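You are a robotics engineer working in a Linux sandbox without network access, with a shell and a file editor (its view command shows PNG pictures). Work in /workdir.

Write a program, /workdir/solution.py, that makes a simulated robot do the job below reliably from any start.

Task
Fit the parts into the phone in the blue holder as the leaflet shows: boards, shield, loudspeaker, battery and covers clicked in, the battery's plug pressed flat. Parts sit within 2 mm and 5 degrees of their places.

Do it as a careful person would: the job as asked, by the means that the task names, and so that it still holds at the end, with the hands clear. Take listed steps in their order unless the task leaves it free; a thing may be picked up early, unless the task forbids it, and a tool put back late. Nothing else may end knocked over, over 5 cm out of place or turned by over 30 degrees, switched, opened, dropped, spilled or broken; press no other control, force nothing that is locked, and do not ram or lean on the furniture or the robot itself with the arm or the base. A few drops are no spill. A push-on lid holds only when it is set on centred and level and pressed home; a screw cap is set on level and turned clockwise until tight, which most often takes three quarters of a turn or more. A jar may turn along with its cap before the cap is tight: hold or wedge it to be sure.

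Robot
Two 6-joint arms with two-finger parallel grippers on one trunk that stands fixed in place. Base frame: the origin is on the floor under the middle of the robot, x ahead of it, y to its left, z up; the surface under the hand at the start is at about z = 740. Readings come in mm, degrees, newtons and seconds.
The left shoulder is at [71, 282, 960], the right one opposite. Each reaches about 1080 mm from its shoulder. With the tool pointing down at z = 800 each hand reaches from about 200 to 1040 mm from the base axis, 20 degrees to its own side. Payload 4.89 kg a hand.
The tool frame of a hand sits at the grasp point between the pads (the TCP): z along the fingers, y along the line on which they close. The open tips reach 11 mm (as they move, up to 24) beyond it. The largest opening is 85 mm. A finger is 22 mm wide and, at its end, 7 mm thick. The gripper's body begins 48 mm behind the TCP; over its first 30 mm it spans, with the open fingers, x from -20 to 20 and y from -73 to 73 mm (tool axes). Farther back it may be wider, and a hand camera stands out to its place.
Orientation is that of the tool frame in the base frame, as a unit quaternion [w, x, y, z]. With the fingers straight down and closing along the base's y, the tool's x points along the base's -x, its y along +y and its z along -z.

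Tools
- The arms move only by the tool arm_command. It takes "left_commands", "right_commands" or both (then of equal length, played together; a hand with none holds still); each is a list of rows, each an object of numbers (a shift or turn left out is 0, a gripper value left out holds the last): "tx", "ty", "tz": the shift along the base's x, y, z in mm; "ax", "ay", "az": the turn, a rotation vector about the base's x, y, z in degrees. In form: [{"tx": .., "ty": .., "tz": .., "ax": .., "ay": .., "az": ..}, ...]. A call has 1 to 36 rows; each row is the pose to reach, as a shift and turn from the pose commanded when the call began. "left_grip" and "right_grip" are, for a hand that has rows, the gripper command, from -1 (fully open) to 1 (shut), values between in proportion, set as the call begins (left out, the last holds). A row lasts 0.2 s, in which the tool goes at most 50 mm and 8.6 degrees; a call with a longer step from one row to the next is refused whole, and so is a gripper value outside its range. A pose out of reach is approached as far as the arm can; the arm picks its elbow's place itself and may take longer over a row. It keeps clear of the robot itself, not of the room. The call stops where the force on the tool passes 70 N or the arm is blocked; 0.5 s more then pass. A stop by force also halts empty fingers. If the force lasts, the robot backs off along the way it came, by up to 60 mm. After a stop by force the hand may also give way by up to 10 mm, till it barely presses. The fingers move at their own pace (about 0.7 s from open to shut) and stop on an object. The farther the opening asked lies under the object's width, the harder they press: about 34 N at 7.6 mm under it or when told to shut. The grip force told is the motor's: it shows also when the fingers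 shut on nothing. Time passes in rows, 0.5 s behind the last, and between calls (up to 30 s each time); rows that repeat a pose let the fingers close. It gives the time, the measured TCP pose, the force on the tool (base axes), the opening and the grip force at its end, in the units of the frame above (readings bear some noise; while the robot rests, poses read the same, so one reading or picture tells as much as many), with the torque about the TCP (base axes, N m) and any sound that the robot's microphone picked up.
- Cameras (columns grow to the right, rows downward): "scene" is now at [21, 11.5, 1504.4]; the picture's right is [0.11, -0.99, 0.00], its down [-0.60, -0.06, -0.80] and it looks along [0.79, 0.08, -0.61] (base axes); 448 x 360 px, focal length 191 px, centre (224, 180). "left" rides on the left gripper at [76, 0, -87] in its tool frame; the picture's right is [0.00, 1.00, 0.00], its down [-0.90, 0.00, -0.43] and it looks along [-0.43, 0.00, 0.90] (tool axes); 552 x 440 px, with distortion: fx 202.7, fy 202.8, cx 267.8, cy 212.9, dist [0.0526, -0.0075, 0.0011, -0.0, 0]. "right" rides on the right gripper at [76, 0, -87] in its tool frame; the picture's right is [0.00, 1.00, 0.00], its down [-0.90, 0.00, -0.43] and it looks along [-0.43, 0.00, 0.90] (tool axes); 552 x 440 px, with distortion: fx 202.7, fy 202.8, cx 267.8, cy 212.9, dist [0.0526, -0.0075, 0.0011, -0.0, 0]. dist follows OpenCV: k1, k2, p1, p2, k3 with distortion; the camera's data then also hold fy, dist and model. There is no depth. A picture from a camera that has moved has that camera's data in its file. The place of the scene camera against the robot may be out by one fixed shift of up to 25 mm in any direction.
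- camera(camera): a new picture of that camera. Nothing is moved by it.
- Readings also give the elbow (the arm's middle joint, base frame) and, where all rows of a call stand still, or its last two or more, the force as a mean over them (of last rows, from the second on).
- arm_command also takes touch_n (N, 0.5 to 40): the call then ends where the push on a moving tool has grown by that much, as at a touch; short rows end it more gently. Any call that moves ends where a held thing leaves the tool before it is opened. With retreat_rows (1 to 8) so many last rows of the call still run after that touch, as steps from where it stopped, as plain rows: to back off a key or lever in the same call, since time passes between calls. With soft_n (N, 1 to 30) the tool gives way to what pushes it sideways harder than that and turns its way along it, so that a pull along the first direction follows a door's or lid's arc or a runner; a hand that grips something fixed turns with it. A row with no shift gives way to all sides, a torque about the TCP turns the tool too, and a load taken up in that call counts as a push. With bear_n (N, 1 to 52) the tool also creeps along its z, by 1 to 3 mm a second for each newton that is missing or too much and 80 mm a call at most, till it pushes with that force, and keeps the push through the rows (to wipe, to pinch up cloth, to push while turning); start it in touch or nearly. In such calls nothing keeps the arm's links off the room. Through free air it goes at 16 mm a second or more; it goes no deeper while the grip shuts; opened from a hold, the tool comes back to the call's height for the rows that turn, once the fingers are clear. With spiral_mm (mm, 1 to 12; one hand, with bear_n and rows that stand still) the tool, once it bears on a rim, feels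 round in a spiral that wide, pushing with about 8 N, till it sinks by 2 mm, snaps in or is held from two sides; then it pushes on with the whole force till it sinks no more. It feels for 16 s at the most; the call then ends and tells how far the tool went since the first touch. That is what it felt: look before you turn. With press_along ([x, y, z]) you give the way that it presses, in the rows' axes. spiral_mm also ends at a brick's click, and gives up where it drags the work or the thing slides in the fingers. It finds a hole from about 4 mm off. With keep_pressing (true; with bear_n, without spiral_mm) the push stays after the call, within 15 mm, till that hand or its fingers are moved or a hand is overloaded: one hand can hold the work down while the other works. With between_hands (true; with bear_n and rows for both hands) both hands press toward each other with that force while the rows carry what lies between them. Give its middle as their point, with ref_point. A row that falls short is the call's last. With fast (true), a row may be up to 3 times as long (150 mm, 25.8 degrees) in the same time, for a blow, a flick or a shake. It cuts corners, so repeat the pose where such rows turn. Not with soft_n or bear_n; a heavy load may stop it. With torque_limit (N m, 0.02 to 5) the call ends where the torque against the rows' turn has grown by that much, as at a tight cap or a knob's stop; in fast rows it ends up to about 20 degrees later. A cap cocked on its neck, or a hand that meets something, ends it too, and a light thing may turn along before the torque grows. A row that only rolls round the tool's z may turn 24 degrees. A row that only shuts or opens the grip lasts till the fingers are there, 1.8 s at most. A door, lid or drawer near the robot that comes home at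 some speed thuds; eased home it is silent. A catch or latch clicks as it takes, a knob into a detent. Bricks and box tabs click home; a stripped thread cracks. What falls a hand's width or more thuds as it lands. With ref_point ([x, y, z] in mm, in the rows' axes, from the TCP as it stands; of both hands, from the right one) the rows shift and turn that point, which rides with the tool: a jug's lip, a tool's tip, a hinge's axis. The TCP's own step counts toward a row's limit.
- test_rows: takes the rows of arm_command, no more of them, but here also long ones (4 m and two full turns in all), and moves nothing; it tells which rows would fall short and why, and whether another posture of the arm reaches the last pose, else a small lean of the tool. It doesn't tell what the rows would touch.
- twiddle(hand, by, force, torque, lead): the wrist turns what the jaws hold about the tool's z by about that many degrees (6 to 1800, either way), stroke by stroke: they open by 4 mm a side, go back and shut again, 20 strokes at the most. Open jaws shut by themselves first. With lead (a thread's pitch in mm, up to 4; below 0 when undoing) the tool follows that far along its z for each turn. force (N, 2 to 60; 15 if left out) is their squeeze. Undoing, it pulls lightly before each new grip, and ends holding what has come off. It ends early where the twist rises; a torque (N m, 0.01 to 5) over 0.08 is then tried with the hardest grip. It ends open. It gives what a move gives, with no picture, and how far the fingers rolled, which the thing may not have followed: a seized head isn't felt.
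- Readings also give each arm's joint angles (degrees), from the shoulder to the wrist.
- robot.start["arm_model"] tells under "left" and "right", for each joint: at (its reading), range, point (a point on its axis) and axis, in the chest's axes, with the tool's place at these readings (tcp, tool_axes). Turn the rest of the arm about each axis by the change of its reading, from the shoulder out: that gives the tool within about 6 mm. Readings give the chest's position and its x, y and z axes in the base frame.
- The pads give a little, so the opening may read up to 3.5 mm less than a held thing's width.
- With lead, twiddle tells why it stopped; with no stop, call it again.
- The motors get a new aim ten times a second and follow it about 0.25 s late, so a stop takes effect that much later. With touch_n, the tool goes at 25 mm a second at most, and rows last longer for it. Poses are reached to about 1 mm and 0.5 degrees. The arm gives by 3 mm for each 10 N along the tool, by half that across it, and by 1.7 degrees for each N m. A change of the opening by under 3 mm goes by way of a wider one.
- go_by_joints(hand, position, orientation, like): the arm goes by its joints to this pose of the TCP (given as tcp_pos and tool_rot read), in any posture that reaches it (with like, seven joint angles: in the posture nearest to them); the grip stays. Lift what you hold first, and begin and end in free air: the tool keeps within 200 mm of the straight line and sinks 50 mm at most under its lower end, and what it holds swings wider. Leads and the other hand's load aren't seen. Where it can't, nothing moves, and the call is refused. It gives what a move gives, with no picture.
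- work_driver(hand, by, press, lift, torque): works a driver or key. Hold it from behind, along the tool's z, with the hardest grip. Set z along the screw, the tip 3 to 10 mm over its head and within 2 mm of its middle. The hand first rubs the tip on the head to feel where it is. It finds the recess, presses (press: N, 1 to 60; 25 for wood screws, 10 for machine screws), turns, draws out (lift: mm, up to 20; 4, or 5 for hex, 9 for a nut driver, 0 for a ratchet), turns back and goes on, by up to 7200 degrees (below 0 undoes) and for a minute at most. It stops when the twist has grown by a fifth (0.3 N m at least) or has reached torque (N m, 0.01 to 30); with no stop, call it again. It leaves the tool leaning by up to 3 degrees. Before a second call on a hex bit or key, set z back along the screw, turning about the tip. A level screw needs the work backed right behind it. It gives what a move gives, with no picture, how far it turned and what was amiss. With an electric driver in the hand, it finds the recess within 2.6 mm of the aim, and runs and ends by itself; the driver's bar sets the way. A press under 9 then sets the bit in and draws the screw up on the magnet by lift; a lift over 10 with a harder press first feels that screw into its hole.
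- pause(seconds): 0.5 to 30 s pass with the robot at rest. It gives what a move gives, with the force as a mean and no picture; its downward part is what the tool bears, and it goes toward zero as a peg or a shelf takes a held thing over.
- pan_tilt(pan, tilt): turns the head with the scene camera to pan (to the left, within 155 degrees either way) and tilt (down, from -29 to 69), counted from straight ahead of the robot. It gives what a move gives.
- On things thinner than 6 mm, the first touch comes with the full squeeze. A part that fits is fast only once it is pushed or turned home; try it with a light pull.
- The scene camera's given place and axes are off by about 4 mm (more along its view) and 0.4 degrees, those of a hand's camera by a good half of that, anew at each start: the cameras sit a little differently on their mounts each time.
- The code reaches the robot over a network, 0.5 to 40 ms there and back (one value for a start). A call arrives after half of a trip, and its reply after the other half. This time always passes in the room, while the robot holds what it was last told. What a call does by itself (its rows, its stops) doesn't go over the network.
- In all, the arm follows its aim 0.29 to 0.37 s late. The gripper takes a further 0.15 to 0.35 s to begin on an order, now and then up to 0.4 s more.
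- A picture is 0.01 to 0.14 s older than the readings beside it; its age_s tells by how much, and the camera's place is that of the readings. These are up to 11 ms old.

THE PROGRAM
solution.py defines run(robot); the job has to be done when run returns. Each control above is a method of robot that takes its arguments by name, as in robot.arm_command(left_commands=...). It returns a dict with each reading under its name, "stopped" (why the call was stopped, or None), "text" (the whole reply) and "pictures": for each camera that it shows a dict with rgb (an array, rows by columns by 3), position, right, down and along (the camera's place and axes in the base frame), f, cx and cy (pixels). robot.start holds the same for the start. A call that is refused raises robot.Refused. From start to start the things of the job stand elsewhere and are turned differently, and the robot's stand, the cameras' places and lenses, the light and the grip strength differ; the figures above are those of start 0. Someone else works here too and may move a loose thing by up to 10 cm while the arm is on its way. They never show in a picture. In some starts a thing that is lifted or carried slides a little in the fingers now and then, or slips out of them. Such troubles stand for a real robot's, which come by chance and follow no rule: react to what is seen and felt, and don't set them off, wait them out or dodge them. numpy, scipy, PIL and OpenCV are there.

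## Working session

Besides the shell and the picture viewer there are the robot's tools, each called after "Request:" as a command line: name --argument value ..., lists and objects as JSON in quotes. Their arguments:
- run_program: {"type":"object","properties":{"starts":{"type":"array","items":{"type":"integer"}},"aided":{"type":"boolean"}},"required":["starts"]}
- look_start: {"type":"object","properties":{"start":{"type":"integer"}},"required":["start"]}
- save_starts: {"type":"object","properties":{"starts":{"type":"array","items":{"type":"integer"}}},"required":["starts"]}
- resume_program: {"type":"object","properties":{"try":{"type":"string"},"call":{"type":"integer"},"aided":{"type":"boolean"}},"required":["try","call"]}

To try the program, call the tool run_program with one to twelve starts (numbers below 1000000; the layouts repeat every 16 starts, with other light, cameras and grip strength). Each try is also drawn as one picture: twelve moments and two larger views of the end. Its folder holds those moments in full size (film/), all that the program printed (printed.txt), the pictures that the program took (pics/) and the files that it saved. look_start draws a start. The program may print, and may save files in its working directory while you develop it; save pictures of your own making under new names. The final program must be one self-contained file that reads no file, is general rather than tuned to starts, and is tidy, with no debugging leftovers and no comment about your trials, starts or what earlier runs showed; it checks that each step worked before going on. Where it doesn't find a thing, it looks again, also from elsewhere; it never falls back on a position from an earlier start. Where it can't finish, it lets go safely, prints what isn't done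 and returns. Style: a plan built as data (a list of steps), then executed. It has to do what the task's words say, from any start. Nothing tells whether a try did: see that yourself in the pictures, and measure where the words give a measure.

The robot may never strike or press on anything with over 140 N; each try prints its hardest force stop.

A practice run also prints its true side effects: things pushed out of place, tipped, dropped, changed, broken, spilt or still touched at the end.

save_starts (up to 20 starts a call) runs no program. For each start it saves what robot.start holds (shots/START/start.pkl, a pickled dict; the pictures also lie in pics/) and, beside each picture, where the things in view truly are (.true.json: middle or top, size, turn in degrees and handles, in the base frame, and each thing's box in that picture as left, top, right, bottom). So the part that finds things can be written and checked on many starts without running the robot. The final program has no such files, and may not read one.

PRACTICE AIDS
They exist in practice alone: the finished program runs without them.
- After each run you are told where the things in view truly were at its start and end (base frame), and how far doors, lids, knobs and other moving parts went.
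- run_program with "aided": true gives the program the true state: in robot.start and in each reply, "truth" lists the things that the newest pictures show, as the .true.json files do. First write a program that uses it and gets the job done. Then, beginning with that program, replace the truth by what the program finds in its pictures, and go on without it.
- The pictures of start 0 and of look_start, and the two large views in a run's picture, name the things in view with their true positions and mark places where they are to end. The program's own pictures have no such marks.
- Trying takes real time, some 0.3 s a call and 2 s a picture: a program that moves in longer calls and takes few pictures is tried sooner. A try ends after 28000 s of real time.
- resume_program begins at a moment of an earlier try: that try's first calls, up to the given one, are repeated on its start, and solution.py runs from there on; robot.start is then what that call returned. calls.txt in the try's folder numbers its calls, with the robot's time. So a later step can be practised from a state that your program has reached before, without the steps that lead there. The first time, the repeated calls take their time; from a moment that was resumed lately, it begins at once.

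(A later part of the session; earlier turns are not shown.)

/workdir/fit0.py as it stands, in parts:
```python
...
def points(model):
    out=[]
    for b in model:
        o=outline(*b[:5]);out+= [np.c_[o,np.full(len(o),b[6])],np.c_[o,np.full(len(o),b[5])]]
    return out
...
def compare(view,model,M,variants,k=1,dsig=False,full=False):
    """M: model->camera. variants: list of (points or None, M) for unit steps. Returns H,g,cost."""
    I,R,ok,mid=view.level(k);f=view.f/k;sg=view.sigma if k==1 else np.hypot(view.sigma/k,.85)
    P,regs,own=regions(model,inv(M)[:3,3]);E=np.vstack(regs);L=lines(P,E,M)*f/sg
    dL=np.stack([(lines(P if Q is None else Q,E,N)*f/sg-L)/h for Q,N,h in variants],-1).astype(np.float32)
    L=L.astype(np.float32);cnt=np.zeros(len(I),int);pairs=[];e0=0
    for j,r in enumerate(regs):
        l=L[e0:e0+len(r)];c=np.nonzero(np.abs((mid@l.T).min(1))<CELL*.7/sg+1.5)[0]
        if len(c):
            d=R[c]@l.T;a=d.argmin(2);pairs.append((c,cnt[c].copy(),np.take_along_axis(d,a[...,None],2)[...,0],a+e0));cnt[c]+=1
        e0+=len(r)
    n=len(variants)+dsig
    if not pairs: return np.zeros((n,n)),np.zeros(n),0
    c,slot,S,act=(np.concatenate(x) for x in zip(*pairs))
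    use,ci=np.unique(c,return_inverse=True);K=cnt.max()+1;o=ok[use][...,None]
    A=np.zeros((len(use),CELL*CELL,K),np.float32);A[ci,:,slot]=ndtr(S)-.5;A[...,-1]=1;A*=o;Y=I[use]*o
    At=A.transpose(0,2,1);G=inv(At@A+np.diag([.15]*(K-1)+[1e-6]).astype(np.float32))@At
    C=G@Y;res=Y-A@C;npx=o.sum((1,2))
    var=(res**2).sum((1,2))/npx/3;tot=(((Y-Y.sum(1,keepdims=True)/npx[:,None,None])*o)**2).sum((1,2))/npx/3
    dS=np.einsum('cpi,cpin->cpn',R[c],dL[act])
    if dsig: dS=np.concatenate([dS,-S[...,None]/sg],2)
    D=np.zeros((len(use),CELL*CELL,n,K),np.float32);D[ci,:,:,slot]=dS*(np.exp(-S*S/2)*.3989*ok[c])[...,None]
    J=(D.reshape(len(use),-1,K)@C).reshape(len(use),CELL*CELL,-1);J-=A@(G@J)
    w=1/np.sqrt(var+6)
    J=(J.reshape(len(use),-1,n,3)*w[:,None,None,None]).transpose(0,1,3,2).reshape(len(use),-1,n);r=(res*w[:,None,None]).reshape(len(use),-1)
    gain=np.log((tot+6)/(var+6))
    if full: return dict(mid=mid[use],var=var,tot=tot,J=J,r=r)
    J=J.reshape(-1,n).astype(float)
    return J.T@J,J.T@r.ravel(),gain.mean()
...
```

```bash
cd /workdir/src; cat > a_head.py <<'E'
"""Fit the parts into the phone in the blue holder, in the leaflet's order.

Lengths are in mm, angles in degrees, forces in N. Poses are 4 x 4 matrices.
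"""
from collections import namedtuple
from dataclasses import dataclass
from functools import lru_cache

import cv2
import numpy as np
from numpy.linalg import inv, norm
from scipy.spatial.transform import Rotation
from scipy.special import ndtr


# ---------------------------------------------------------------- geometry

def frame(position=(0, 0, 0), axes=np.eye(3)):
    pose = np.eye(4)
    pose[:3, :3], pose[:3, 3] = axes, position
    return pose


def shift(x=0.0, y=0.0, z=0.0):
    return frame((x, y, z))


def turn(x=0.0, y=0.0, z=0.0):
    return frame(axes=Rotation.from_rotvec((x, y, z), degrees=True).as_matrix())


def from_six(six):
    return shift(*six[:3]) @ turn(*six[3:])


def to_six(pose):
    return np.r_[pose[:3, 3], Rotation.from_matrix(pose[:3, :3]).as_rotvec(degrees=True)]


def gap(start, end):
    """The shift and the turn, in the base's axes, that lead from one pose to another."""
    return np.r_[end[:3, 3] - start[:3, 3], to_six(end @ inv(start))[3:]]


def moved(pose, six):
    """The pose after a shift and a turn about its own origin, both in the base's axes."""
    return frame(pose[:3, 3] + six[:3], turn(*six[3:])[:3, :3] @ pose[:3, :3])


def carry(pose, points):
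    return np.asarray(points, float) @ pose[:3, :3].T + pose[:3, 3]


def yaw_of(pose):
    return np.degrees(np.arctan2(pose[1, 0], pose[0, 0]))


def wrap(angle, period=360):
    return (angle + period / 2) % period - period / 2
E
cat > b_models.py <<'E'


# ---------------------------------------------------------------- the things

# A rounded box between two heights. It is a flat patch where they are equal,
# and a pocket where its face lies under its base.
Block = namedtuple("Block", "x y length width radius base face material", defaults=[None])


def disc(x, y, diameter, base, face, material=None):
    return Block(x, y, diameter, diameter, diameter / 2, base, face, material)


@dataclass(frozen=True, eq=False)
class Part:
    name: str
    blocks: tuple           # the first one is the body
    place: tuple            # where its origin belongs, in the phone's axes
    period: int = 360       # the turn after which it looks the same; 0 if it is round

    @property
    def body(self):
        return self.blocks[0]


BENCH, FLOOR, DECK, RIM = -10.0, 3.0, 5.5, 8.5      # heights in the phone's axes
POST = 2.0
PLAY = 0.35

FRONT_CAMERA = Part("front camera", (
    Block(0, 0, 8.5, 8.5, 0.6, 0, 3.0, "gold"),
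    disc(0, 0, 6.6, 3.0, 3.7, "black"), disc(0, 0, 3.4, 3.9, 3.9, "glass")),
    (-74.75, 24, FLOOR), 90)
EARPIECE = Part("earpiece", (
    Block(0, 0, 7, 15, 1, 0, 3.2, "black"), Block(0, 0, 4.5, 11, 0.5, 3.5, 3.5, "steel")),
    (-75.5, 3, FLOOR), 180)
WIDE_CAMERA = Part("wide camera", (
    Block(0, 0, 11, 11, 0.6, 0, 3.9, "blue"),
    disc(0, 0, 8.6, 3.9, 4.7, "black"), disc(0, 0, 4.5, 4.9, 4.9, "glass")),
    (-51, -26, FLOOR), 90)
MAIN_CAMERA = Part("main camera", (
    Block(0, 0, 14, 14, 0.6, 0, 4.2, "steel"),
    disc(0, 0, 11, 4.2, 5.0, "black"), disc(0, 0, 5.9, 5.2, 5.2, "glass")),
    (-70, -26, FLOOR), 90)
MAIN_BOARD = Part("main board", (
    Block(0, 0, 32, 47, 0.5, 0, 1.8, "green"), Block(-4, 2, 17.4, 22.4, 0, 1.8, 3.0, "black"),
    Block(11, 0.5, 4.6, 10, 0, 2.1, 2.1, "gold"), Block(-9.9, -18.1, 7, 6, 0, 1.8, 2.8, "steel"),
    Block(8.1, -18.1, 6, 4, 0, 1.8, 2.6, "steel")),
    (-53, 7.5, FLOOR))
SHIELD = Part("copper shield can", (
    Block(0, 0, 19.8, 25, 0.5, -1.2, 0.55, "copper"),),
    (-57, 9.5, FLOOR + 3), 180)
MOTOR = Part("vibration motor", (
    disc(0, 0, 10, 0, 3.4, "steel"), disc(0, 0, 6.7, 3.4, 3.4, "red")),
    (66, 26.5, FLOOR), 0)
CHARGING_BOARD = Part("charging board", (
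    Block(0, 0, 22, 26, 0.5, 0, 1.8, "blue"), Block(7.2, 0, 7.3, 9, 0.5, 1.8, 3.9, "steel")),
    (66, 5, FLOOR))
LOUDSPEAKER = Part("loudspeaker box", (
    Block(0, 0, 22, 22, 1.5, 0, 4.7, "black"), Block(-3.5, 0, 11, 15, 0.5, 5, 5, "steel"),
    Block(8.6, 0, 2.4, 16, 0.5, 5, 5, "red")),
    (66, -22, FLOOR))
ANTENNA_COVER = Part("white antenna cover", (
    Block(0, 0, 24, 43, 2, -2, 0.5, "white"), Block(8, 0, 3, 32, 0.5, 0.6, 0.6, "gold")),
    (65.5, 12, DECK + 2))
BATTERY = Part("yellow-edged phone battery", (
    Block(0, 0, 84, 58, 1, 0, 4.1, "steel"), Block(-39, 0, 6, 58, 0, 0, 4.3, "yellow")),
    (9, 0, FLOOR))
MAIN_COVER = Part("main board cover", (
    Block(0, 0, 44.4, 51, 1.5, -2, 0.5, "black"), Block(7.1, 0, 24, 30, 0, 0.65, 0.65, "graphite"),
    disc(-15, -16, 6, 0.7, 0.7, "gold")),
    (-56.7, 8, DECK + 2))

POCKETED = (FRONT_CAMERA, EARPIECE, WIDE_CAMERA, MAIN_CAMERA, MAIN_BOARD, MOTOR,
            CHARGING_BOARD, LOUDSPEAKER, BATTERY)
PARTS = POCKETED + (SHIELD, ANTENNA_COVER, MAIN_COVER)

SCREWS = [(x, y) for x in (-90, 90) for y in (-44, 44)]
HOLDER = ((Block(0, 0, 196, 104, 6, BENCH, 3.9),)
          + tuple(disc(x, y, 9, 4, 5.8) for x, y in SCREWS)
          + tuple(disc(x, y, 4, 6.5, 6.5) for x, y in SCREWS))
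BAY_MARKS = (Block(9, 12, 84, 8, 0, 2.9, 2.9), Block(9, -14, 84, 12, 0, 2.9, 2.9),
             Block(26, -1, 15, 7, 0, 2.9, 2.9))
BRASS_DOTS = tuple(disc(x, y, 3.4, 5.65, 5.65) for x, y in
                   ((-32, 33), (48, 33), (76, 23), (48, -33), (-41, -33), (-60, -34)))


def pocket(part):
    body = part.body
    radius = 0 if part.period else body.radius + PLAY
    return Block(*part.place[:2], body.length + 2 * PLAY, body.width + 2 * PLAY, radius, DECK, FLOOR)


EMPTY_PHONE = HOLDER + BAY_MARKS + BRASS_DOTS + tuple(pocket(part) for part in POCKETED)

PAD = 11.0              # half the width of a finger
WIDEST = 85.0
MOUNT = shift(75.7, 0, -86.8) @ turn(y=-25.5) @ turn(z=90)      # the hand camera on the tool


def tip_length(opening):
    """How far the fingertips reach beyond the TCP."""
    return np.interp(opening, (0, 12.7, 26.3, 42.8, 54, 64.3, 75, 85.2),
                     (24.1, 24.3, 23.7, 22.0, 20.2, 18.0, 14.9, 10.9))
E
cat > c_vision.py <<'E'


# ---------------------------------------------------------------- fitting outlines to pictures

CELL = 10               # pictures are compared in square cells of this many pixels
GRAIN = 6.0             # the variance of a pixel that no model explains
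FLAT = (0, 1, 5)        # the freedoms of a thing that lies at a known height


@lru_cache(maxsize=None)
def pixel_rays(rows, columns, lens, distortion):
    fx, fy, cx, cy = lens
    pixels = np.stack(np.meshgrid(np.arange(columns), np.arange(rows)), -1).astype(float)
    plain = cv2.undistortPointsIter(
        pixels.reshape(-1, 1, 2), np.array([[fx, 0, cx], [0, fy, cy], [0, 0, 1]]),
        np.array(distortion), None, None, (3, 30, 1e-6)).reshape(rows, columns, 2)
    return np.dstack([plain, np.ones((rows, columns))]).astype(np.float32)


def cells_of(image):
    """Cuts an image into two staggered grids of cells: cells x pixels x channels."""
    windows = np.lib.stride_tricks.sliding_window_view(image, (CELL, CELL), (0, 1))
    return np.concatenate([windows[first::CELL, first::CELL].reshape(-1, image.shape[2], CELL ** 2)
                           for first in (0, CELL // 2)]).transpose(0, 2, 1)


class View:
    """A hand camera's picture, with the pose of the tool that took it."""

    def __init__(self, picture, tool, opening, mount, blur):
        self.rgb = np.asarray(picture["rgb"], np.float32)
        self.lens = (picture["f"], picture.get("fy", picture["f"]), picture["cx"], picture["cy"])
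        self.distortion = tuple(picture.get("dist", np.zeros(5)))
        self.tool, self.mount, self.blur = tool, mount, blur
        self.clear = self.past_gripper(opening)
        self.scales = {}

    @property
    def camera(self):
        return self.tool @ self.mount

    def pixels(self, points):
        """Where points, given in the camera's axes, show in the picture."""
        depth = np.maximum(points[..., 2], 1e-3)
        x, y = points[..., 0] / depth, points[..., 1] / depth
        (fx, fy, cx, cy), (k1, k2, p1, p2, k3) = self.lens, self.distortion
        x, y = np.clip(x, -20, 20), np.clip(y, -20, 20)
        r = np.minimum(x * x + y * y, 4)
        bulge = 1 + r * (k1 + r * (k2 + r * k3))
        return np.stack([fx * (x * bulge + 2 * p1 * x * y + p2 * (r + 2 * x * x)) + cx,
                         fy * (y * bulge + p1 * (r + 2 * y * y) + 2 * p2 * x * y) + cy], -1)

    def past_gripper(self, opening):
        """Marks the pixels that the gripper does not hide."""
        y, z = opening / 2, tip_length(opening)
        finger = ((y - 0.3, z + 0.5), (y + 8, z + 0.5), (y - 0.3, z - 40), (y + 20, z - 40))
        links = ((y - 1, z - 38), (y + 26, z - 36), (0.3 * y + 8, -58), (85, -58),
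                 (0.5 * y + 48, z - 40 - 0.3 * (WIDEST - opening)))
        palm = ((0, -47), (60, -47), (0, -80), (60, -80))
        clear = np.ones(self.rgb.shape[:2], np.uint8)
        for half, section in ((PAD + 0.5, finger), (14, links), (20, palm)):
            for side in (-1, 1):
                corners = [(a, side * b, c) for a in (-half, half) for b, c in section]
                shown = self.pixels(carry(inv(self.mount), corners)).round().astype(np.int32)
                cv2.fillConvexPoly(clear, cv2.convexHull(shown), 0)
        return clear

    def cells(self, scale):
        """Colours, rays and clear pixels of the cells of the picture shrunk by a factor."""
        if scale not in self.scales:
            def shrunk(image):
                return cv2.resize(image, None, fx=1 / scale, fy=1 / scale, interpolation=cv2.INTER_AREA)
            rgb = self.rgb if scale == 1 else cv2.GaussianBlur(self.rgb, (0, 0), 0.8 * scale)
            clear = cells_of(shrunk(self.clear.astype(np.float32))[..., None] > 0.99)
            keep = clear.mean((1, 2)) > 0.3
            rays = cells_of(shrunk(pixel_rays(*self.clear.shape, self.lens, self.distortion)))[keep]
            self.scales[scale] = (cells_of(shrunk(rgb))[keep], rays, rays.mean(1),
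                                  clear[keep].astype(np.float32))
        return self.scales[scale]

    def sample(self, points):
        """The colours at a grid of points of the room, and which of them are in sight."""
        where = self.pixels(carry(inv(self.camera), points)).astype(np.float32)
        return (cv2.remap(self.rgb, where, None, cv2.INTER_LINEAR),
                cv2.remap(self.clear, where, None, cv2.INTER_NEAREST) > 0)


@lru_cache(maxsize=None)
def outline(block):
    """The corners of a block's plan, anticlockwise."""
    per_corner = 1 if block.radius < 0.1 else 2 if block.radius < 1.6 else 4
    angles = (np.arange(4 * per_corner) + 0.5) * np.pi / 2 / per_corner
    ways = np.c_[np.cos(angles), np.sin(angles)]
    core = np.array([block.length, block.width]) / 2 - block.radius
    return (block.x, block.y) + np.sign(ways) * core + ways * block.radius / np.cos(np.pi / 4 / per_corner)


def regions(blocks, eye):
    """The convex regions that blocks make for an eye, each as its edges in space."""
    def edges(corners):
        return np.stack([corners, np.roll(corners, -1, 0)], 1)

    found = []
    for block in blocks:
        face, base = (np.insert(outline(block), 2, z, 1) for z in (block.face, block.base))
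        if block.face < block.base:
            found += [edges(base), np.r_[edges(base), edges(face)]]
            continue
        found.append(edges(face))
        if block.face > block.base:
            raised = eye + (base - eye) * (eye[2] - block.face) / (eye[2] - block.base)
            hull = cv2.convexHull(np.r_[face, raised][:, :2].astype(np.float32), returnPoints=False)
            found.append(edges(np.r_[face, base][hull[:, 0]]))
    return found


def compare(view, blocks, seen_at, motions, scale=1):
    """Compares blocks, at a pose in the camera's axes, with a picture.

    Every region takes its best colour anew in each cell, so light and shade do not matter,
    and cells that the blocks do not explain count for little. Returns the normal equations
    for the motions (each a function from a small amount to a pose) with the picture's blur
    as the last unknown, and how well the outlines match.
    """
    colours, rays, middles, clear = view.cells(scale)
    blur = view.blur if scale == 1 else np.hypot(view.blur / scale, 0.85)
    shapes = regions(blocks, inv(seen_at)[:3, 3])
    edges = np.vstack(shapes)

    def lines_at(pose):
        ends = carry(pose, edges)
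        normal = np.cross(ends[:, 1], ends[:, 0])
        return normal / (norm(normal[:, :2], axis=1, keepdims=True) + 1e-12) * view.lens[0] / scale / blur

    lines = lines_at(seen_at)
    rates = np.zeros(lines.shape + (len(motions) + 1,), np.float32)
    for i, motion in enumerate(motions):
        rates[..., i] = (lines_at(motion(0.01)) - lines) / 0.01
    rates[..., -1] = -lines / blur
    lines, unknowns = lines.astype(np.float32), rates.shape[2]

    crossings, count, first = [], np.zeros(len(colours), int), 0
    for shape in shapes:
        own = lines[first:first + len(shape)]
        crossed = np.nonzero(np.abs((middles @ own.T).min(1)) < 0.55 * CELL / blur + 1)[0]
        depth = rays[crossed] @ own.T
        crossings.append((crossed, count[crossed], depth.min(2), depth.argmin(2) + first))
        count[crossed] += 1
        first += len(shape)
    cell, slot, depth, edge = (np.concatenate(column) for column in zip(*crossings))
    if not len(cell):
        return np.zeros((unknowns, unknowns)), np.zeros(unknowns), 0.0

    used, row = np.unique(cell, return_inverse=True)
    slots, mask = count.max() + 1, clear[used]
    cover = np.zeros((len(used), CELL ** 2, slots), np.float32)
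    cover[row, :, slot] = ndtr(depth) - 0.5
    cover[..., -1] = 1
    cover *= mask
    seen, area = colours[used] * mask, mask.sum((1, 2))
    across = cover.transpose(0, 2, 1)
    solver = inv(across @ cover + np.diag([0.15] * (slots - 1) + [1e-6]).astype(np.float32)) @ across
    paint = solver @ seen
    miss = seen - cover @ paint
    left = (miss ** 2).sum((1, 2)) / area / 3 + GRAIN
    whole = (((seen - seen.sum(1, keepdims=True) / area[:, None, None]) * mask) ** 2).sum((1, 2)) / area / 3 + GRAIN

    slope = np.zeros((len(used), CELL ** 2, unknowns, slots), np.float32)
    slope[row, :, :, slot] = (np.einsum("cpi,cpin->cpn", rays[cell], rates[edge])
                              * np.exp(-depth ** 2 / 2)[..., None] * clear[cell] / np.sqrt(2 * np.pi))
    change = (slope.reshape(len(used), -1, slots) @ paint).reshape(len(used), CELL ** 2, -1)
    change -= cover @ (solver @ change)
    weight = left[:, None, None] ** -0.5
    change = (change * weight).reshape(-1, unknowns, 3).transpose(0, 2, 1).reshape(-1, unknowns).astype(float)
    return change.T @ change, change.T @ (miss * weight).ravel(), float(np.log(whole / left).mean())


def fit(views, blocks, pose, free=FLAT, scales=(2, 1)):
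    """Moves a pose along its free axes till the blocks match the pictures; also tells how well."""
    axes = np.eye(6)[list(free)]
    for scale in scales:
        for _ in range(12):
            terms = []
            for view in views:
                seen_at = inv(view.camera) @ pose
                terms.append(compare(view, blocks, seen_at,
                                     [lambda by, a=a: seen_at @ from_six(a * by) for a in axes], scale))
            normal, pull, match = (sum(column) for column in zip(*terms))
            step = 1.3 * np.linalg.solve(normal[:-1, :-1] + np.eye(len(axes)), pull[:-1])
            pose = pose @ from_six(step @ axes)
            if norm(step) < 0.02 * scale:
                break
    return pose, match / len(views)


def fit_mount(views, blocks, pose, free, scales):
    """Fits a thing's pose, and with it the camera's mount and blur, which it sets in the views."""
    axes, mount, blur = np.eye(6)[list(free)], views[0].mount, views[0].blur
    stiffness = np.r_[np.zeros(len(axes)), 30, 30, 30, 1500, 1500, 1500, 0]
    for scale in scales:
        for _ in range(8):
            terms = []
            for view in views:
                seen_at = inv(view.camera) @ pose
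                motions = [lambda by, a=a: seen_at @ from_six(a * by) for a in axes]
                motions += [lambda by, a=a: from_six(-a * by) @ seen_at for a in np.eye(6)]
                terms.append(compare(view, blocks, seen_at, motions, scale))
            normal, pull, match = (sum(column) for column in zip(*terms))
            off = np.r_[np.zeros(len(axes)), to_six(inv(MOUNT) @ mount), 0]
            held = stiffness / scale ** 3
            step = 1.2 * np.linalg.solve(normal + np.diag(held + 1), pull - held * off)
            pose = pose @ from_six(step[:len(axes)] @ axes)
            mount = mount @ from_six(step[len(axes):-1])
            if scale == 1:
                blur = float(np.clip(blur + 0.7 * step[-1], 0.5, 2.5))
            for view in views:
                view.mount, view.blur = mount, blur
            if norm(step[:-1]) < 0.04 * scale:
                break
    return pose, match / len(views)
E
cat > e_arm.py <<'E'


# ---------------------------------------------------------------- the hands

ARM_SPAN = 803.0        # shoulder to wrist, with the elbow still a little bent
ROW_KEYS = ("tx", "ty", "tz", "ax", "ay", "az")


class Trouble(Exception):
    """A step did not work out."""


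def pointing(lean=0.0):
    """The tool's turn with the fingers down, closing along y and leaning out along x."""
    return turn(y=180 - lean)


def by_corner(lean, opening):
    """The TCP as seen from the middle between the lowest corners of the two pads."""
    return pointing(lean) @ shift(-PAD, 0, -tip_length(opening))


class Hand:
    def __init__(self, robot, side):
        self.robot, self.side, self.reply = robot, side, robot.start
        self.outward = 1 if side == "left" else -1
        self.root = np.add(robot.start["chest position"], robot.start["arm_model"][side]["point"][0])
        self.aim = self.pose
        self.mount, self.blur = MOUNT, 1.0
        self.camera_offsets = []

    def reading(self, name):
        return np.array(self.reply[f"{self.side}_{name}"], float)

    @property
    def pose(self):
        w, x, y, z = self.reading("tool_rot")
        return frame(self.reading("tcp_pos"), Rotation.from_quat((x, y, z, w)).as_matrix())

    @property
    def opening(self):
        return float(self.reading("grip_width"))

    def stretch(self, pose):
        """The distance from shoulder to wrist that a pose of the tool asks for."""
        wrist = pose[:3, 3] - 242 * pose[:3, 2] - self.root
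        swing = np.arctan2(wrist[1], wrist[0]) + self.outward * np.arcsin(min(1, 134 / norm(wrist[:2])))
        hinge = np.array([-np.sin(swing), np.cos(swing), 0])
        link = np.cross(pose[:3, 2], hinge)
        wrist -= 100 * link / norm(link)
        return norm(wrist - hinge * (wrist @ hinge))

    def reaches(self, *poses):
        return all(self.stretch(pose) < ARM_SPAN for pose in poses)

    def play(self, poses, opening=None, **options):
        """Runs through poses, one a row. Tells whether it got to the end of them."""
        if opening is not None:
            options[f"{self.side}_grip"] = float(np.clip(1 - 2 * opening / WIDEST, -1, 1))
        for first in range(0, len(poses), 36):
            batch = poses[first:first + 36]
            rows = [dict(zip(ROW_KEYS, map(float, gap(self.aim, pose)))) for pose in batch]
            self.reply = self.robot.arm_command(**{f"{self.side}_commands": rows}, **options)
            if self.reply["stopped"] or "out of reach" in self.reply["text"]:
                self.aim = self.pose
                return False
            self.aim = batch[-1]
        return True

    def line(self, start, end, step):
        way = gap(start, end)
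        rows = int(max(1, np.ceil(norm(way[:3]) / step), np.ceil(norm(way[3:]) / 8)))
        return [moved(start, way * (i + 1) / rows) for i in range(rows)]

    def move(self, *stops, step=35.0, rest=0, **options):
        """Goes through poses in straight lines, then rests for some rows."""
        poses = []
        for start, end in zip((self.aim,) + stops, stops):
            poses += self.line(start, end, step)
        return self.play(poses + [stops[-1]] * rest, **options)

    def set_opening(self, opening, rest=4):
        self.play([self.aim] * rest, opening)

    def settle(self, target, tolerance=(0.15, 0.15, 0.25), tries=8):
        """Brings the tool exactly to a pose. The joints stick at small steps, so each try is a hop."""
        for _ in range(tries):
            miss = gap(self.pose, target)
            if np.all(np.abs(miss[:3]) <= tolerance) and norm(miss[3:]) < 0.3:
                return True
            aim = moved(self.aim, miss)
            self.play([moved(aim, np.array([0, 3 * self.outward, 3, 0, 0, 0]))] * 2 + [aim] * 3)
        return False

    def look(self):
        """Takes a picture. The tool's pose is the mean of its reading and of the camera's."""
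        picture = self.robot.camera(camera=self.side)["pictures"][self.side]
        axes = Rotation.from_matrix(np.c_[picture["right"], picture["down"], picture["along"]])
        apart = gap(self.pose, frame(picture["position"], axes.as_matrix()) @ inv(MOUNT))
        self.camera_offsets.append(apart[:3].copy())
        apart[:3] -= np.median(self.camera_offsets, 0)
        return View(picture, moved(self.pose, apart / 2), self.opening, self.mount, self.blur)
E
cat > z_debug.py <<'E'


import pickle, time, traceback
np.set_printoptions(precision=2, suppress=True, linewidth=200)
LOG = []; TRUTH = {}; CALLS = []
class Spy:
    def __init__(s, r):
        s.r = r; s.start = r.start; s.Refused = r.Refused; s.n = 0; s.note(r.start)
    def note(s, rep):
        for t in rep.get('truth') or []: TRUTH[t['name']] = t
    def __getattr__(s, name):
        def call(**k):
            rep = getattr(s.r, name)(**k); s.n += 1; s.note(rep)
            ex = [l for l in rep['text'].split('\n') if not l.startswith(('clock', 'left_', 'right_', 'chest', 'head', 'left joints', 'right joints', 'truth', 'taken')) and 'changed by as much' not in l]
            if ex: print('   #', s.n, ex)
            CALLS.append((s.n, name, k, {a: b for a, b in rep.items() if a not in ('pictures', 'truth')}))
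            return rep
        return call
_look = Hand.look
def look(s):
    v = _look(s)
    LOG.append(dict(n=s.robot.n, side=s.side, png=cv2.imencode('.png', v.rgb.astype(np.uint8))[1], lens=v.lens, dist=v.distortion, tool=v.tool, opening=s.opening, mount=v.mount, blur=v.blur,
                    by=[f.name for f in traceback.extract_stack()[-4:-1]], truth=dict(TRUTH), notes={}))
    v.notes = LOG[-1]['notes']
    return v
Hand.look = look
def show(h, tag=''):
    print(f'[{h.robot.n}]', tag, 't', h.reply['clock'], 'p', h.pose[:3, 3], 'e', gap(h.aim, h.pose), 'F', h.reading('wrist_force'), 'w', h.opening, h.reading('gripper_force'))
_run = run
def run(robot):
    t = time.time()
    try: _run(Spy(robot))
    except Exception: print(traceback.format_exc())
    pickle.dump(LOG, open('log.pkl', 'wb')); pickle.dump(CALLS, open('calls.pkl', 'wb'))
    print('real', round(time.time() - t), 'cpu', round(time.process_time()))
    print('\n' * 2000)
E
cd ..; cat > e4.py <<'E'

def calib_poses(hand, phone):
    centre = carry(phone, (-25 * hand.outward, 0, 42))
    heading = np.degrees(np.arctan2(*(centre - hand.root)[1::-1])) * 0.5
    poses = []
    for spin, extra, up in ((0, 0, 40), (-75, 0, 0), (-25, 22, 5), (25, 0, 0), (75, 0, 0)):
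        for back in range(0, 200, 5):
            lean = extra + min(back, 40) * 0.3
            pose = shift(*centre) @ turn(z=heading) @ shift(30 - back, 0, up) @ pointing(lean) @ turn(z=spin)
            if hand.reaches(pose): break
        poses.append(pose)
    return poses

def run(robot):
    hand = Hand(robot, 'left'); other = Hand(robot, 'right')
    other.move(shift(520, -380, 1000) @ pointing())
    phone = shift(768, 47, 750) @ turn(z=-91)
    views = []
    for pose in calib_poses(hand, phone):
        hand.move(pose, rest=3); views.append(hand.look()); show(hand)
    phone, m = fit_mount(views, HOLDER + BAY_MARKS, phone, FLAT, (4, 2))
    phone, m = fit_mount(views, EMPTY_PHONE, phone, FLAT, (1,))
    print(to_six(phone), m, to_six(inv(MOUNT) @ views[0].mount), views[0].blur, hand.camera_offsets, 'call', robot.n)
    for name, x, y in (('floor', 9, 0), ('deck', -41, -26), ('rim', -81.2, 0), ('holder', 0, -46), ('mat', 0, -85), ('floor', -53, 0), ('floor', 66, 2), ('deck', 56, 26)):
        at = lambda z: phone @ shift(x, y, z) @ turn(z=90) @ by_corner(20, 0)
        hand.move(moved(hand.aim, np.array([0, 0, 25, 0, 0, 0])), at(14), opening=0, rest=2)
        out = []
        for step in (0.8, 0.3):
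            hand.move(moved(hand.aim, np.array([0, 0, -step * 34, 0, 0, 0])), step=step, touch_n=3)
            out.append(to_six(inv(phone) @ hand.pose @ inv(by_corner(20, 0)))[:3]); out.append(hand.reading('wrist_force')[2])
            hand.move(moved(hand.aim, np.array([0, 0, 3, 0, 0, 0])))
        print(name, out)
    rng = np.random.default_rng(0)
    base = shift(790, 110, 800) @ pointing()
    hand.move(base, rest=3)
    for name, hop, back, rest in (('none', (0, 0, 0), 1, 8), ('hop', (0, 3, 3), 1, 2), ('ramp', (0, 3, 3), 5, 1), ('up', (0, 0, 4), 5, 1), ('ramp3', (-2, 2, 3), 5, 1)):
        E = []
        for i in range(8):
            aim = moved(base, np.r_[rng.uniform(-1, 1, 3), 0, 0, rng.uniform(-.5, .5)])
            top = moved(aim, np.r_[hop, 0, 0, 0])
            hand.play([top] * 2 + hand.line(top, aim, norm(hop) / back + .01) + [aim] * rest)
            E.append(gap(aim, hand.pose))
        print(name, 'mean', np.mean(E, 0), 'sd', np.std(E, 0)); print(np.array(E)[:, :3].T)
E
cat > mk.sh <<'E'
cd /workdir; cat src/a_*.py src/b_*.py src/c_*.py $(ls src/d_*.py 2>/dev/null) src/e_*.py "$@" src/z_debug.py > solution.py; python3 -c "import solution"; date
E
sh mk.sh e4.py
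```

```text
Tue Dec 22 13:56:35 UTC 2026
```

Request:
run_program --starts '[12]' --aided true

```text
start 12: the program ran to its end; ended at 208 s after 92 calls; force stops 0; side effects: none; picture: runs/007_start12/film.png
truly, at the start (base frame, mm): main camera middle [674.0, 314.0, 755.0], turned -102.0 degrees; wide camera middle [750.0, 355.0, 755.0], turned -116.0 degrees; front camera middle [657.0, 259.0, 754.0], turned -104.0 degrees; earpiece middle [693.0, 373.0, 754.0], turned -113.0 degrees; main board middle [733.0, 300.0, 754.0], turned -105.0 degrees; copper shield can middle [714.0, 240.0, 752.0], turned -112.0 degrees; charging board middle [790.0, -182.0, 754.0], turned -68.0 degrees; loudspeaker box middle [773.0, -129.0, 754.0], turned -79.0 degrees; yellow-edged phone battery middle [689.0, -195.0, 754.0], turned -71.0 degrees; main board cover middle [809.0, 303.0, 752.0], turned -111.0 degrees; white antenna cover middle [807.0, -237.0, 752.0], turned -69.0 degrees; steel heater tube middle [695.0, 455.0, 789.0], turned -90.0 degrees; knurled ring nut middle [620.0, 465.0, 747.0], turned -90.0 degrees; new heater middle [755.0, 455.0, 782.0], turned -90.0 degrees; small parts board middle [743.0, 292.0, 746.0], turned -108.0 degrees; heater stand middle [755.0, 455.0, 753.0], turned -90.0 degrees
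truly, at the end (base frame, mm): yellow-edged phone battery middle [689.0, -195.0, 754.0], turned -71.0 degrees; white antenna cover middle [807.0, -237.0, 752.0], turned -69.0 degrees; empty phone frame middle [765.0, 50.0, 754.0], turned -90.0 degrees; small parts board middle [743.0, 292.0, 746.0], turned -108.0 degrees; phone leaflet middle [1011.0, 138.0, 873.0], turned -95.0 degrees; battery ribbon plug middle [681.0, -147.0, 761.0], turned to 45.0 degrees (shut 0.0, open 70.0); battery parts board middle [747.0, -195.0, 746.0], turned -73.0 degrees; purple cloth middle [785.0, -528.0, 761.0], its own corners [[711.0, -482.0, 747.0], [776.0, -546.0, 740.0], [742.0, -577.0, 758.0], [811.0, -437.0, 742.0]], 24% lying open
truly, parts that move: battery ribbon plug turns from 0 (shut) to 70 (open) degrees: 45 at the start, 45 to 45 on the way, 45 at the end
65 -0.46]]
up mean [ 0.14 -0.14  0.44  0.23 -0.11 -0.02] sd [0.37 0.41 0.29 0.   0.   0.12]
[[ 0.7   0.44  0.47  0.02  0.06 -0.26 -0.49  0.18]
 [-0.75 -0.26  0.02 -0.56  0.47  0.27  0.14 -0.48]
 [ 0.92  0.6   0.71  0.37  0.28 -0.08  0.27  0.42]]
ramp3 mean [ 0.18  0.04  0.39  0.23 -0.03 -0.04] sd [0.59 0.47 0.36 0.   0.05 0.11]
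[[ 0.05 -0.72  0.86  1.09  0.19  0.07  0.44 -0.59]
 [ 0.42 -0.02 -0.35 -0.09  0.48 -0.86  0.69  0.05]
 [ 0.93  0.32  0.88  0.5   0.11 -0.22  0.25  0.37]]
real 202 cpu 2
```

```bash
cd /workdir; grep . runs/007_start12/printed.txt
```

```text
[3]  t 6.2 p [798.1  65.5 832.5] e [0.44 0.3  0.5  0.14 0.21 0.11] F [0.3 0.4 0.8] w 85.0 0.0
[5]  t 9.5 p [797.6  65.5 791.6] e [-0.06  0.3  -0.4   0.04  0.16  0.09] F [-0.3 -0.4 -0.5] w 85.0 0.0
[7]  t 12.2 p [797.6  65.4 797.4] e [-0.06  0.2   0.4   0.13  0.05  0.04] F [-0.6  0.3 -0.7] w 85.0 0.0
[9]  t 15.0 p [797.   65.9 791.9] e [-0.66  0.7  -0.1  -0.22  0.07  0.02] F [-0.2  0.5 -0.3] w 85.0 0.1
[11]  t 17.7 p [797.6  65.4 792.4] e [-0.06  0.2   0.4  -0.25  0.24  0.03] F [-0.4  0.2  0.6] w 85.0 0.1
[765.1   49.76 750.     0.     0.   -89.83] 1.6301100969314575 [ 2.21  0.19 -3.17 -0.09  0.23 -0.32] 0.8555009192457775 [array([-1.28,  0.48,  0.2 ]), array([-1.32,  0.63, -0.05]), array([-1.2 ,  0.84, -0.13]), array([-1.28,  0.57, -0.11]), array([-1.31,  0.76,  0.14])] call 11
floor [array([9.16, 0.99, 2.89]), np.float64(0.5), array([9.36, 0.49, 2.79]), np.float64(1.1)]
deck [array([-41.54, -26.11,   5.79]), np.float64(0.9), array([-41.69, -26.41,   5.69]), np.float64(0.4)]
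rim [array([-81.24,   0.35,   8.2 ]), np.float64(0.9), array([-81.35,  -0.75,   8.  ]), np.float64(0.3)]
holder [array([  0.66, -45.24,   5.79]), np.float64(-0.3), array([  0.16, -45.43,   5.59]), np.float64(0.6)]
mat [array([ -0.06, -84.63, -10.41]), np.float64(-0.6), array([  0.94, -84.54, -10.11]), np.float64(-1.0)]
floor [array([-53.61,  -0.31,   2.98]), np.float64(1.2), array([-53.51,  -0.01,   2.88]), np.float64(0.7)]
floor [array([65.43,  1.88,  2.89]), np.float64(0.5), array([65.63,  1.72,  2.99]), np.float64(-0.6)]
deck [array([56.11, 26.  ,  5.79]), np.float64(0.5), array([56.21, 26.  ,  5.79]), np.float64(0.5)]
none mean [ 0.1   0.02  0.04  0.23 -0.11 -0.09] sd [0.36 0.43 0.47 0.   0.   0.15]
[[ 0.03  0.47 -0.59  0.69  0.07  0.14 -0.13  0.13]
 [-0.54 -0.73  0.03  0.43  0.02  0.35  0.03  0.6 ]
 [-0.48 -0.71 -0.03  0.04 -0.2   0.36  0.71  0.62]]
hop mean [ 0.06  0.06 -0.14  0.23 -0.11 -0.22] sd [0.33 0.26 0.53 0.   0.   0.16]
[[ 0.33 -0.57 -0.14 -0.18  0.13  0.25  0.1   0.59]
 [ 0.46 -0.38  0.46 -0.08  0.03 -0.02  0.11 -0.1 ]
 [-0.45  0.13 -0.19 -0.45 -0.87 -0.57  0.84  0.42]]
ramp mean [ 0.07 -0.2  -0.48  0.23 -0.11 -0.19] sd [0.37 0.21 0.2  0.   0.   0.22]
[[ 0.    0.17  0.32 -0.34  0.58 -0.13  0.47 -0.53]
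 [-0.44 -0.31 -0.41 -0.19 -0.09  0.03 -0.36  0.17]
 [-0.5  -0.76 -0.4  -0.1  -0.66 -0.32 -0.65 -0.46]]
up mean [ 0.14 -0.14  0.44  0.23 -0.11 -0.02] sd [0.37 0.41 0.29 0.   0.   0.12]
[[ 0.7   0.44  0.47  0.02  0.06 -0.26 -0.49  0.18]
 [-0.75 -0.26  0.02 -0.56  0.47  0.27  0.14 -0.48]
 [ 0.92  0.6   0.71  0.37  0.28 -0.08  0.27  0.42]]
ramp3 mean [ 0.18  0.04  0.39  0.23 -0.03 -0.04] sd [0.59 0.47 0.36 0.   0.05 0.11]
[[ 0.05 -0.72  0.86  1.09  0.19  0.07  0.44 -0.59]
 [ 0.42 -0.02 -0.35 -0.09  0.48 -0.86  0.69  0.05]
 [ 0.93  0.32  0.88  0.5   0.11 -0.22  0.25  0.37]]
real 202 cpu 2
```

```bash
cd /workdir; cat > e5.py <<'E'

def run(robot):
    hand = Hand(robot, 'left')
    rng = np.random.default_rng(0)
    base = shift(790, 110, 850) @ pointing()
    hand.move(base, rest=3)
    def test(name, f, n=8):
        E = []
        for i in range(n):
            d = np.r_[rng.uniform(-.5, .5, 3), 0, 0, 0]
            aim = f(d, (-1) ** i); E.append(gap(aim, hand.pose))
        print(name, 'mean', np.mean(E, 0), 'sd', np.std(E, 0)); print(np.array(E)[:, [0,1,2,5]].T)
    def one(e, rows=1, **k):
        def f(d, s):
            aim = moved(base, d + s * np.array(e)); hand.play([aim] * rows, **k); return aim
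        return f
    test('z3', one([0, 0, 1.5, 0, 0, 0]))
    test('z10', one([0, 0, 5, 0, 0, 0]))
    test('z10 r3', one([0, 0, 5, 0, 0, 0], 3))
    test('rot2', one([0, 0, 0, 0, 0, 1]))
    test('rot6', one([0, 0, 0, 0, 0, 3]))
    test('z3 r12', one([0, 0, 1.5, 0, 0, 0], 12), 5)
    hand.move(base, rest=2); E = []
    for i in range(20):
        hand.play([moved(base, np.array([0, .1 * i, 0, 0, 0, 0]))]); E.append(gap(base, hand.pose)[:3])
    print(np.array(E).T); E = []
    for i in range(10):
        hand.play([hand.aim]); E.append(gap(base, hand.pose)[:3])
    print(np.array(E).T)
E
sh mk.sh e5.py
```

```text
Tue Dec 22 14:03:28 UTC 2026
```

Request:
run_program --starts '[12,13]'

```text
start 12: the program ran to its end; ended at 85 s after 77 calls; force stops 0; side effects: none; picture: runs/008_start12/film.png
truly, at the start (base frame, mm): main camera middle [674.0, 314.0, 755.0], turned -102.0 degrees; wide camera middle [750.0, 355.0, 755.0], turned -116.0 degrees; front camera middle [657.0, 259.0, 754.0], turned -104.0 degrees; earpiece middle [693.0, 373.0, 754.0], turned -113.0 degrees; main board middle [733.0, 300.0, 754.0], turned -105.0 degrees; copper shield can middle [714.0, 240.0, 752.0], turned -112.0 degrees; charging board middle [790.0, -182.0, 754.0], turned -68.0 degrees; loudspeaker box middle [773.0, -129.0, 754.0], turned -79.0 degrees; yellow-edged phone battery middle [689.0, -195.0, 754.0], turned -71.0 degrees; main board cover middle [809.0, 303.0, 752.0], turned -111.0 degrees; white antenna cover middle [807.0, -237.0, 752.0], turned -69.0 degrees; steel heater tube middle [695.0, 455.0, 789.0], turned -90.0 degrees; knurled ring nut middle [620.0, 465.0, 747.0], turned -90.0 degrees; new heater middle [755.0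, 455.0, 782.0], turned -90.0 degrees; small parts board middle [743.0, 292.0, 746.0], turned -108.0 degrees; heater stand middle [755.0, 455.0, 753.0], turned -90.0 degrees
truly, at the end (base frame, mm): main camera middle [674.0, 314.0, 755.0], turned -102.0 degrees; wide camera middle [750.0, 355.0, 755.0], turned -116.0 degrees; front camera middle [657.0, 259.0, 754.0], turned -104.0 degrees; earpiece middle [693.0, 373.0, 754.0], turned -113.0 degrees; main board middle [733.0, 300.0, 754.0], turned -105.0 degrees; copper shield can middle [714.0, 240.0, 752.0], turned -112.0 degrees; charging board middle [790.0, -182.0, 754.0], turned -68.0 degrees; loudspeaker box middle [773.0, -129.0, 754.0], turned -79.0 degrees; yellow-edged phone battery middle [689.0, -195.0, 754.0], turned -71.0 degrees; main board cover middle [809.0, 303.0, 752.0], turned -111.0 degrees; white antenna cover middle [807.0, -237.0, 752.0], turned -69.0 degrees; empty phone frame middle [765.0, 50.0, 754.0], turned -90.0 degrees; small parts board middle [743.0, 292.0, 746.0], turned -108.0 degrees; phone leaflet middle [1011.0, 138.0, 873.0], turned -95.0 degrees; battery parts board middle [747.0, -195.0, 746.0], turned -73.0 degrees; burnt heater middle [815.0, 455.0, 782.0], turned -90.0 degrees
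 -0.11 -0.11]]
[[ 0.4  0.4  0.1  0.1  0.1  0.1  0.1 -0.2 -0.2 -0.2 -0.2 -0.2 -0.2 -0.2 -0.2 -0.2 -0.2 -0.2 -0.2 -0.2]
 [-0.3 -0.4  0.5  0.5  0.5  0.5  0.5  1.7  1.6  1.6  1.6  1.6  1.6  1.6  1.6  1.6  1.6  1.6  1.6  1.6]
 [ 0.2  0.1  0.2  0.3  0.2  0.2  0.2  0.5  0.5  0.5  0.5  0.5  0.5  0.5  0.5  0.5  0.5  0.5  0.5  0.5]]
[[-0.2 -0.2 -0.2 -0.2 -0.2 -0.2 -0.2 -0.2 -0.2 -0.2]
 [ 1.6  1.6  1.6  1.6  1.6  1.6  1.6  1.6  1.6  1.6]
 [ 0.5  0.5  0.5  0.5  0.5  0.5  0.5  0.5  0.5  0.5]]
real 73 cpu 0

start 13: the program ran to its end; ended at 85 s after 77 calls; force stops 0; side effects: none; picture: runs/008_start13/film.png
truly, at the start (base frame, mm): main camera middle [619.0, 261.0, 755.0], turned -103.0 degrees; wide camera middle [696.0, 301.0, 755.0], turned -117.0 degrees; front camera middle [601.0, 206.0, 754.0], turned -105.0 degrees; earpiece middle [639.0, 320.0, 754.0], turned -114.0 degrees; vibration motor middle [729.0, 171.0, 754.0], turned -109.0 degrees; main board middle [678.0, 246.0, 754.0], turned -106.0 degrees; copper shield can middle [658.0, 187.0, 752.0], turned -113.0 degrees; charging board middle [752.0, -237.0, 754.0], turned -83.0 degrees; loudspeaker box middle [750.0, -182.0, 754.0], turned -94.0 degrees; yellow-edged phone battery middle [651.0, -223.0, 754.0], turned -86.0 degrees; main board cover middle [754.0, 247.0, 752.0], turned -112.0 degrees; white antenna cover middle [754.0, -295.0, 752.0], turned -84.0 degrees; steel heater tube middle [695.0, 405.0, 789.0], turned -90.0 degrees; knurled ring nut middle [620.0, 415.0, 747.0], turned -90.0 degrees; new heater middle [755.0, 405.0, 782.0], turned -90.0 degrees; burnt heater middle [815.0, 405.0, 782.0], turned -90.0 degrees
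truly, at the end (base frame, mm): main camera middle [619.0, 261.0, 755.0], turned -103.0 degrees; wide camera middle [696.0, 301.0, 755.0], turned -117.0 degrees; front camera middle [601.0, 206.0, 754.0], turned -105.0 degrees; earpiece middle [639.0, 320.0, 754.0], turned -114.0 degrees; vibration motor middle [729.0, 171.0, 754.0], turned -109.0 degrees; main board middle [678.0, 246.0, 754.0], turned -106.0 degrees; copper shield can middle [658.0, 187.0, 752.0], turned -113.0 degrees; charging board middle [752.0, -237.0, 754.0], turned -83.0 degrees; loudspeaker box middle [750.0, -182.0, 754.0], turned -94.0 degrees; yellow-edged phone battery middle [651.0, -223.0, 754.0], turned -86.0 degrees; main board cover middle [754.0, 247.0, 752.0], turned -112.0 degrees; white antenna cover middle [754.0, -295.0, 752.0], turned -84.0 degrees; empty phone frame middle [765.0, 0.0, 754.0], turned -90.0 degrees; small parts board middle [688.0, 238.0, 746.0], turned -109.0 degrees; burnt heater middle [815.0, 405.0, 782.0], turned -90.0 degrees; new heater middle [755.0, 405.0, 782.0], turned -90.0 degrees
 -0.23 -0.23]]
[[ 0.  -0.1 -0.1 -0.1 -0.1 -0.3 -0.3 -0.3 -0.3 -0.3 -1.2 -1.1 -0.1 -0.2 -0.2 -0.2 -0.2 -0.4 -0.4 -0.4]
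 [-0.5  0.6  0.5  0.5  0.6  1.3  1.2  1.2  1.2  1.2  0.6  0.7  1.6  1.4  1.5  1.5  1.5  2.2  2.1  2.2]
 [-0.1  0.   0.  -0.1  0.  -0.1 -0.1 -0.1 -0.1 -0.1 -0.1 -0.3 -0.1  0.1  0.1  0.1  0.1  0.   0.   0. ]]
[[-0.4 -0.4 -0.4 -0.4 -0.4 -0.4 -0.4 -0.4 -0.4 -0.4]
 [ 2.2  2.2  2.2  2.2  2.2  2.2  2.1  2.1  2.1  2.1]
 [ 0.   0.   0.   0.   0.   0.   0.   0.   0.   0. ]]
real 77 cpu 0
```

```bash
cd /workdir; grep -h . runs/008*/printed.txt runs/009*/printed.txt
```

```text
z3 mean [-0.43 -0.21  0.07  0.    0.    0.  ] sd [0.38 0.26 0.3  0.   0.   0.  ]
[[-0.34  0.08 -0.41  0.16 -0.46 -0.78 -1.   -0.72]
 [-0.67 -0.01 -0.13 -0.02 -0.33 -0.46  0.18 -0.27]
 [ 0.36  0.19 -0.14  0.3   0.27 -0.54  0.27 -0.15]
 [ 0.    0.    0.    0.    0.    0.    0.    0.  ]]
z10 mean [-0.57 -0.51  0.05  0.    0.    0.  ] sd [0.35 0.32 0.48 0.   0.   0.  ]
[[-0.22  0.12 -0.79 -0.72 -0.99 -0.96 -0.49 -0.49]
 [-0.58 -0.49 -0.59 -0.73  0.01 -0.17 -0.44 -1.13]
 [-0.3  -0.15 -0.04 -0.71  0.17  0.48  1.01 -0.02]
 [ 0.    0.    0.    0.    0.    0.    0.    0.  ]]
z10 r3 mean [-0.23 -0.36  0.05  0.    0.    0.  ] sd [0.56 0.47 0.18 0.   0.   0.  ]
[[-0.28  0.46  0.36  0.    0.1  -0.28 -1.2  -1.01]
 [-0.73 -0.78 -0.45 -0.73 -0.8   0.    0.16  0.47]
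 [ 0.01 -0.16 -0.05  0.15  0.31  0.33 -0.07 -0.13]
 [ 0.    0.    0.    0.    0.    0.    0.    0.  ]]
rot2 mean [ 0.06  0.14  0.53  0.    0.   -0.06] sd [0.32 0.33 0.35 0.   0.   0.08]
[[-0.44 -0.13  0.05  0.5   0.59  0.07 -0.03 -0.16]
 [ 0.35 -0.32  0.34  0.17 -0.03  0.49 -0.37  0.52]
 [ 0.9   0.3   0.84  0.71  0.79 -0.23  0.39  0.54]
 [ 0.03 -0.03 -0.08 -0.15  0.03 -0.15  0.03 -0.15]]
rot6 mean [-0.    0.06  0.38  0.    0.   -0.03] sd [0.28 0.39 0.16 0.   0.   0.11]
[[ 0.45 -0.12 -0.1   0.46 -0.14 -0.33  0.04 -0.27]
 [ 0.33  0.62  0.08 -0.24 -0.73  0.08  0.39 -0.04]
 [ 0.51  0.17  0.13  0.37  0.49  0.28  0.57  0.53]
 [-0.02  0.14 -0.14  0.14 -0.14  0.02 -0.14 -0.09]]
z3 r12 mean [ 0.04 -0.19  0.61  0.    0.   -0.11] sd [0.34 0.16 0.21 0.   0.   0.  ]
[[ 0.36  0.44 -0.19 -0.49  0.09]
 [-0.13 -0.16 -0.23  0.01 -0.46]
 [ 0.33  0.86  0.38  0.75  0.71]
 [-0.11 -0.11 -0.11 -0.11 -0.11]]
[[ 0.4  0.4  0.1  0.1  0.1  0.1  0.1 -0.2 -0.2 -0.2 -0.2 -0.2 -0.2 -0.2 -0.2 -0.2 -0.2 -0.2 -0.2 -0.2]
 [-0.3 -0.4  0.5  0.5  0.5  0.5  0.5  1.7  1.6  1.6  1.6  1.6  1.6  1.6  1.6  1.6  1.6  1.6  1.6  1.6]
 [ 0.2  0.1  0.2  0.3  0.2  0.2  0.2  0.5  0.5  0.5  0.5  0.5  0.5  0.5  0.5  0.5  0.5  0.5  0.5  0.5]]
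[[-0.2 -0.2 -0.2 -0.2 -0.2 -0.2 -0.2 -0.2 -0.2 -0.2]
 [ 1.6  1.6  1.6  1.6  1.6  1.6  1.6  1.6  1.6  1.6]
 [ 0.5  0.5  0.5  0.5  0.5  0.5  0.5  0.5  0.5  0.5]]
real 73 cpu 0
z3 mean [-0.62  0.66  0.32  0.    0.    0.  ] sd [0.35 0.58 0.28 0.   0.   0.  ]
[[-0.14 -0.72 -0.11 -0.54 -0.46 -0.98 -1.1  -0.92]
 [ 1.53  0.79  1.07  1.18  0.77 -0.16  0.18 -0.07]
 [ 0.16  0.29  0.56  0.2  -0.23  0.46  0.77  0.35]
 [ 0.    0.    0.    0.    0.    0.    0.    0.  ]]
z10 mean [-0.73 -0.    0.05  0.    0.    0.  ] sd [0.44 0.62 0.34 0.   0.   0.  ]
[[-0.22 -0.68 -0.39 -0.72 -1.69 -0.36 -0.69 -1.09]
 [-0.88  0.01 -0.99 -0.13  0.71  0.03  0.66  0.57]
 [ 0.7   0.05 -0.24  0.39  0.17 -0.22  0.01 -0.42]
 [ 0.    0.    0.    0.    0.    0.    0.    0.  ]]
z10 r3 mean [-0.24  0.32 -0.5   0.    0.    0.  ] sd [0.37 0.28 0.23 0.   0.   0.  ]
[[-0.18 -0.44  0.56  0.   -0.6  -0.68 -0.4  -0.21]
 [ 0.67  0.52  0.15 -0.03  0.1   0.    0.46  0.67]
 [-0.79 -0.26 -0.35 -0.65 -0.49 -0.47 -0.17 -0.83]
 [ 0.    0.    0.    0.    0.    0.    0.    0.  ]]
rot2 mean [ 0.11  0.32 -0.28  0.    0.   -0.06] sd [0.29 0.33 0.29 0.   0.   0.1 ]
[[ 0.36  0.37 -0.05  0.5   0.29 -0.13 -0.33 -0.16]
 [ 0.25  0.58 -0.26 -0.13  0.77  0.59  0.43  0.32]
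 [ 0.1  -0.5  -0.26 -0.19 -0.21 -0.93 -0.21 -0.06]
 [ 0.03 -0.15 -0.08  0.08 -0.08 -0.26  0.03 -0.03]]
rot6 mean [-0.24 -0.34  0.44  0.    0.03  0.  ] sd [0.28 0.42 0.2  0.   0.05 0.1 ]
[[-0.35  0.08 -0.   -0.24 -0.64  0.07 -0.16 -0.67]
 [ 0.13 -0.28  0.28 -0.24 -0.43 -0.42 -1.21 -0.54]
 [ 0.01  0.47  0.33  0.37  0.69  0.58  0.47  0.63]
 [-0.02  0.14 -0.02 -0.09 -0.14 -0.09  0.09  0.14]]
z3 r12 mean [-0.06 -0.59 -0.07  0.    0.11 -0.23] sd [0.31 0.34 0.31 0.   0.   0.  ]
[[ 0.26 -0.06 -0.49  0.31 -0.31]
 [-1.03 -0.16 -0.23 -0.79 -0.76]
 [ 0.23  0.36 -0.32 -0.35 -0.29]
 [-0.23 -0.23 -0.23 -0.23 -0.23]]
[[ 0.  -0.1 -0.1 -0.1 -0.1 -0.3 -0.3 -0.3 -0.3 -0.3 -1.2 -1.1 -0.1 -0.2 -0.2 -0.2 -0.2 -0.4 -0.4 -0.4]
 [-0.5  0.6  0.5  0.5  0.6  1.3  1.2  1.2  1.2  1.2  0.6  0.7  1.6  1.4  1.5  1.5  1.5  2.2  2.1  2.2]
 [-0.1  0.   0.  -0.1  0.  -0.1 -0.1 -0.1 -0.1 -0.1 -0.1 -0.3 -0.1  0.1  0.1  0.1  0.1  0.   0.   0. ]]
[[-0.4 -0.4 -0.4 -0.4 -0.4 -0.4 -0.4 -0.4 -0.4 -0.4]
 [ 2.2  2.2  2.2  2.2  2.2  2.2  2.1  2.1  2.1  2.1]
 [ 0.   0.   0.   0.   0.   0.   0.   0.   0.   0. ]]
real 77 cpu 0grep: runs/009*/printed.txt: No such file or directory
```

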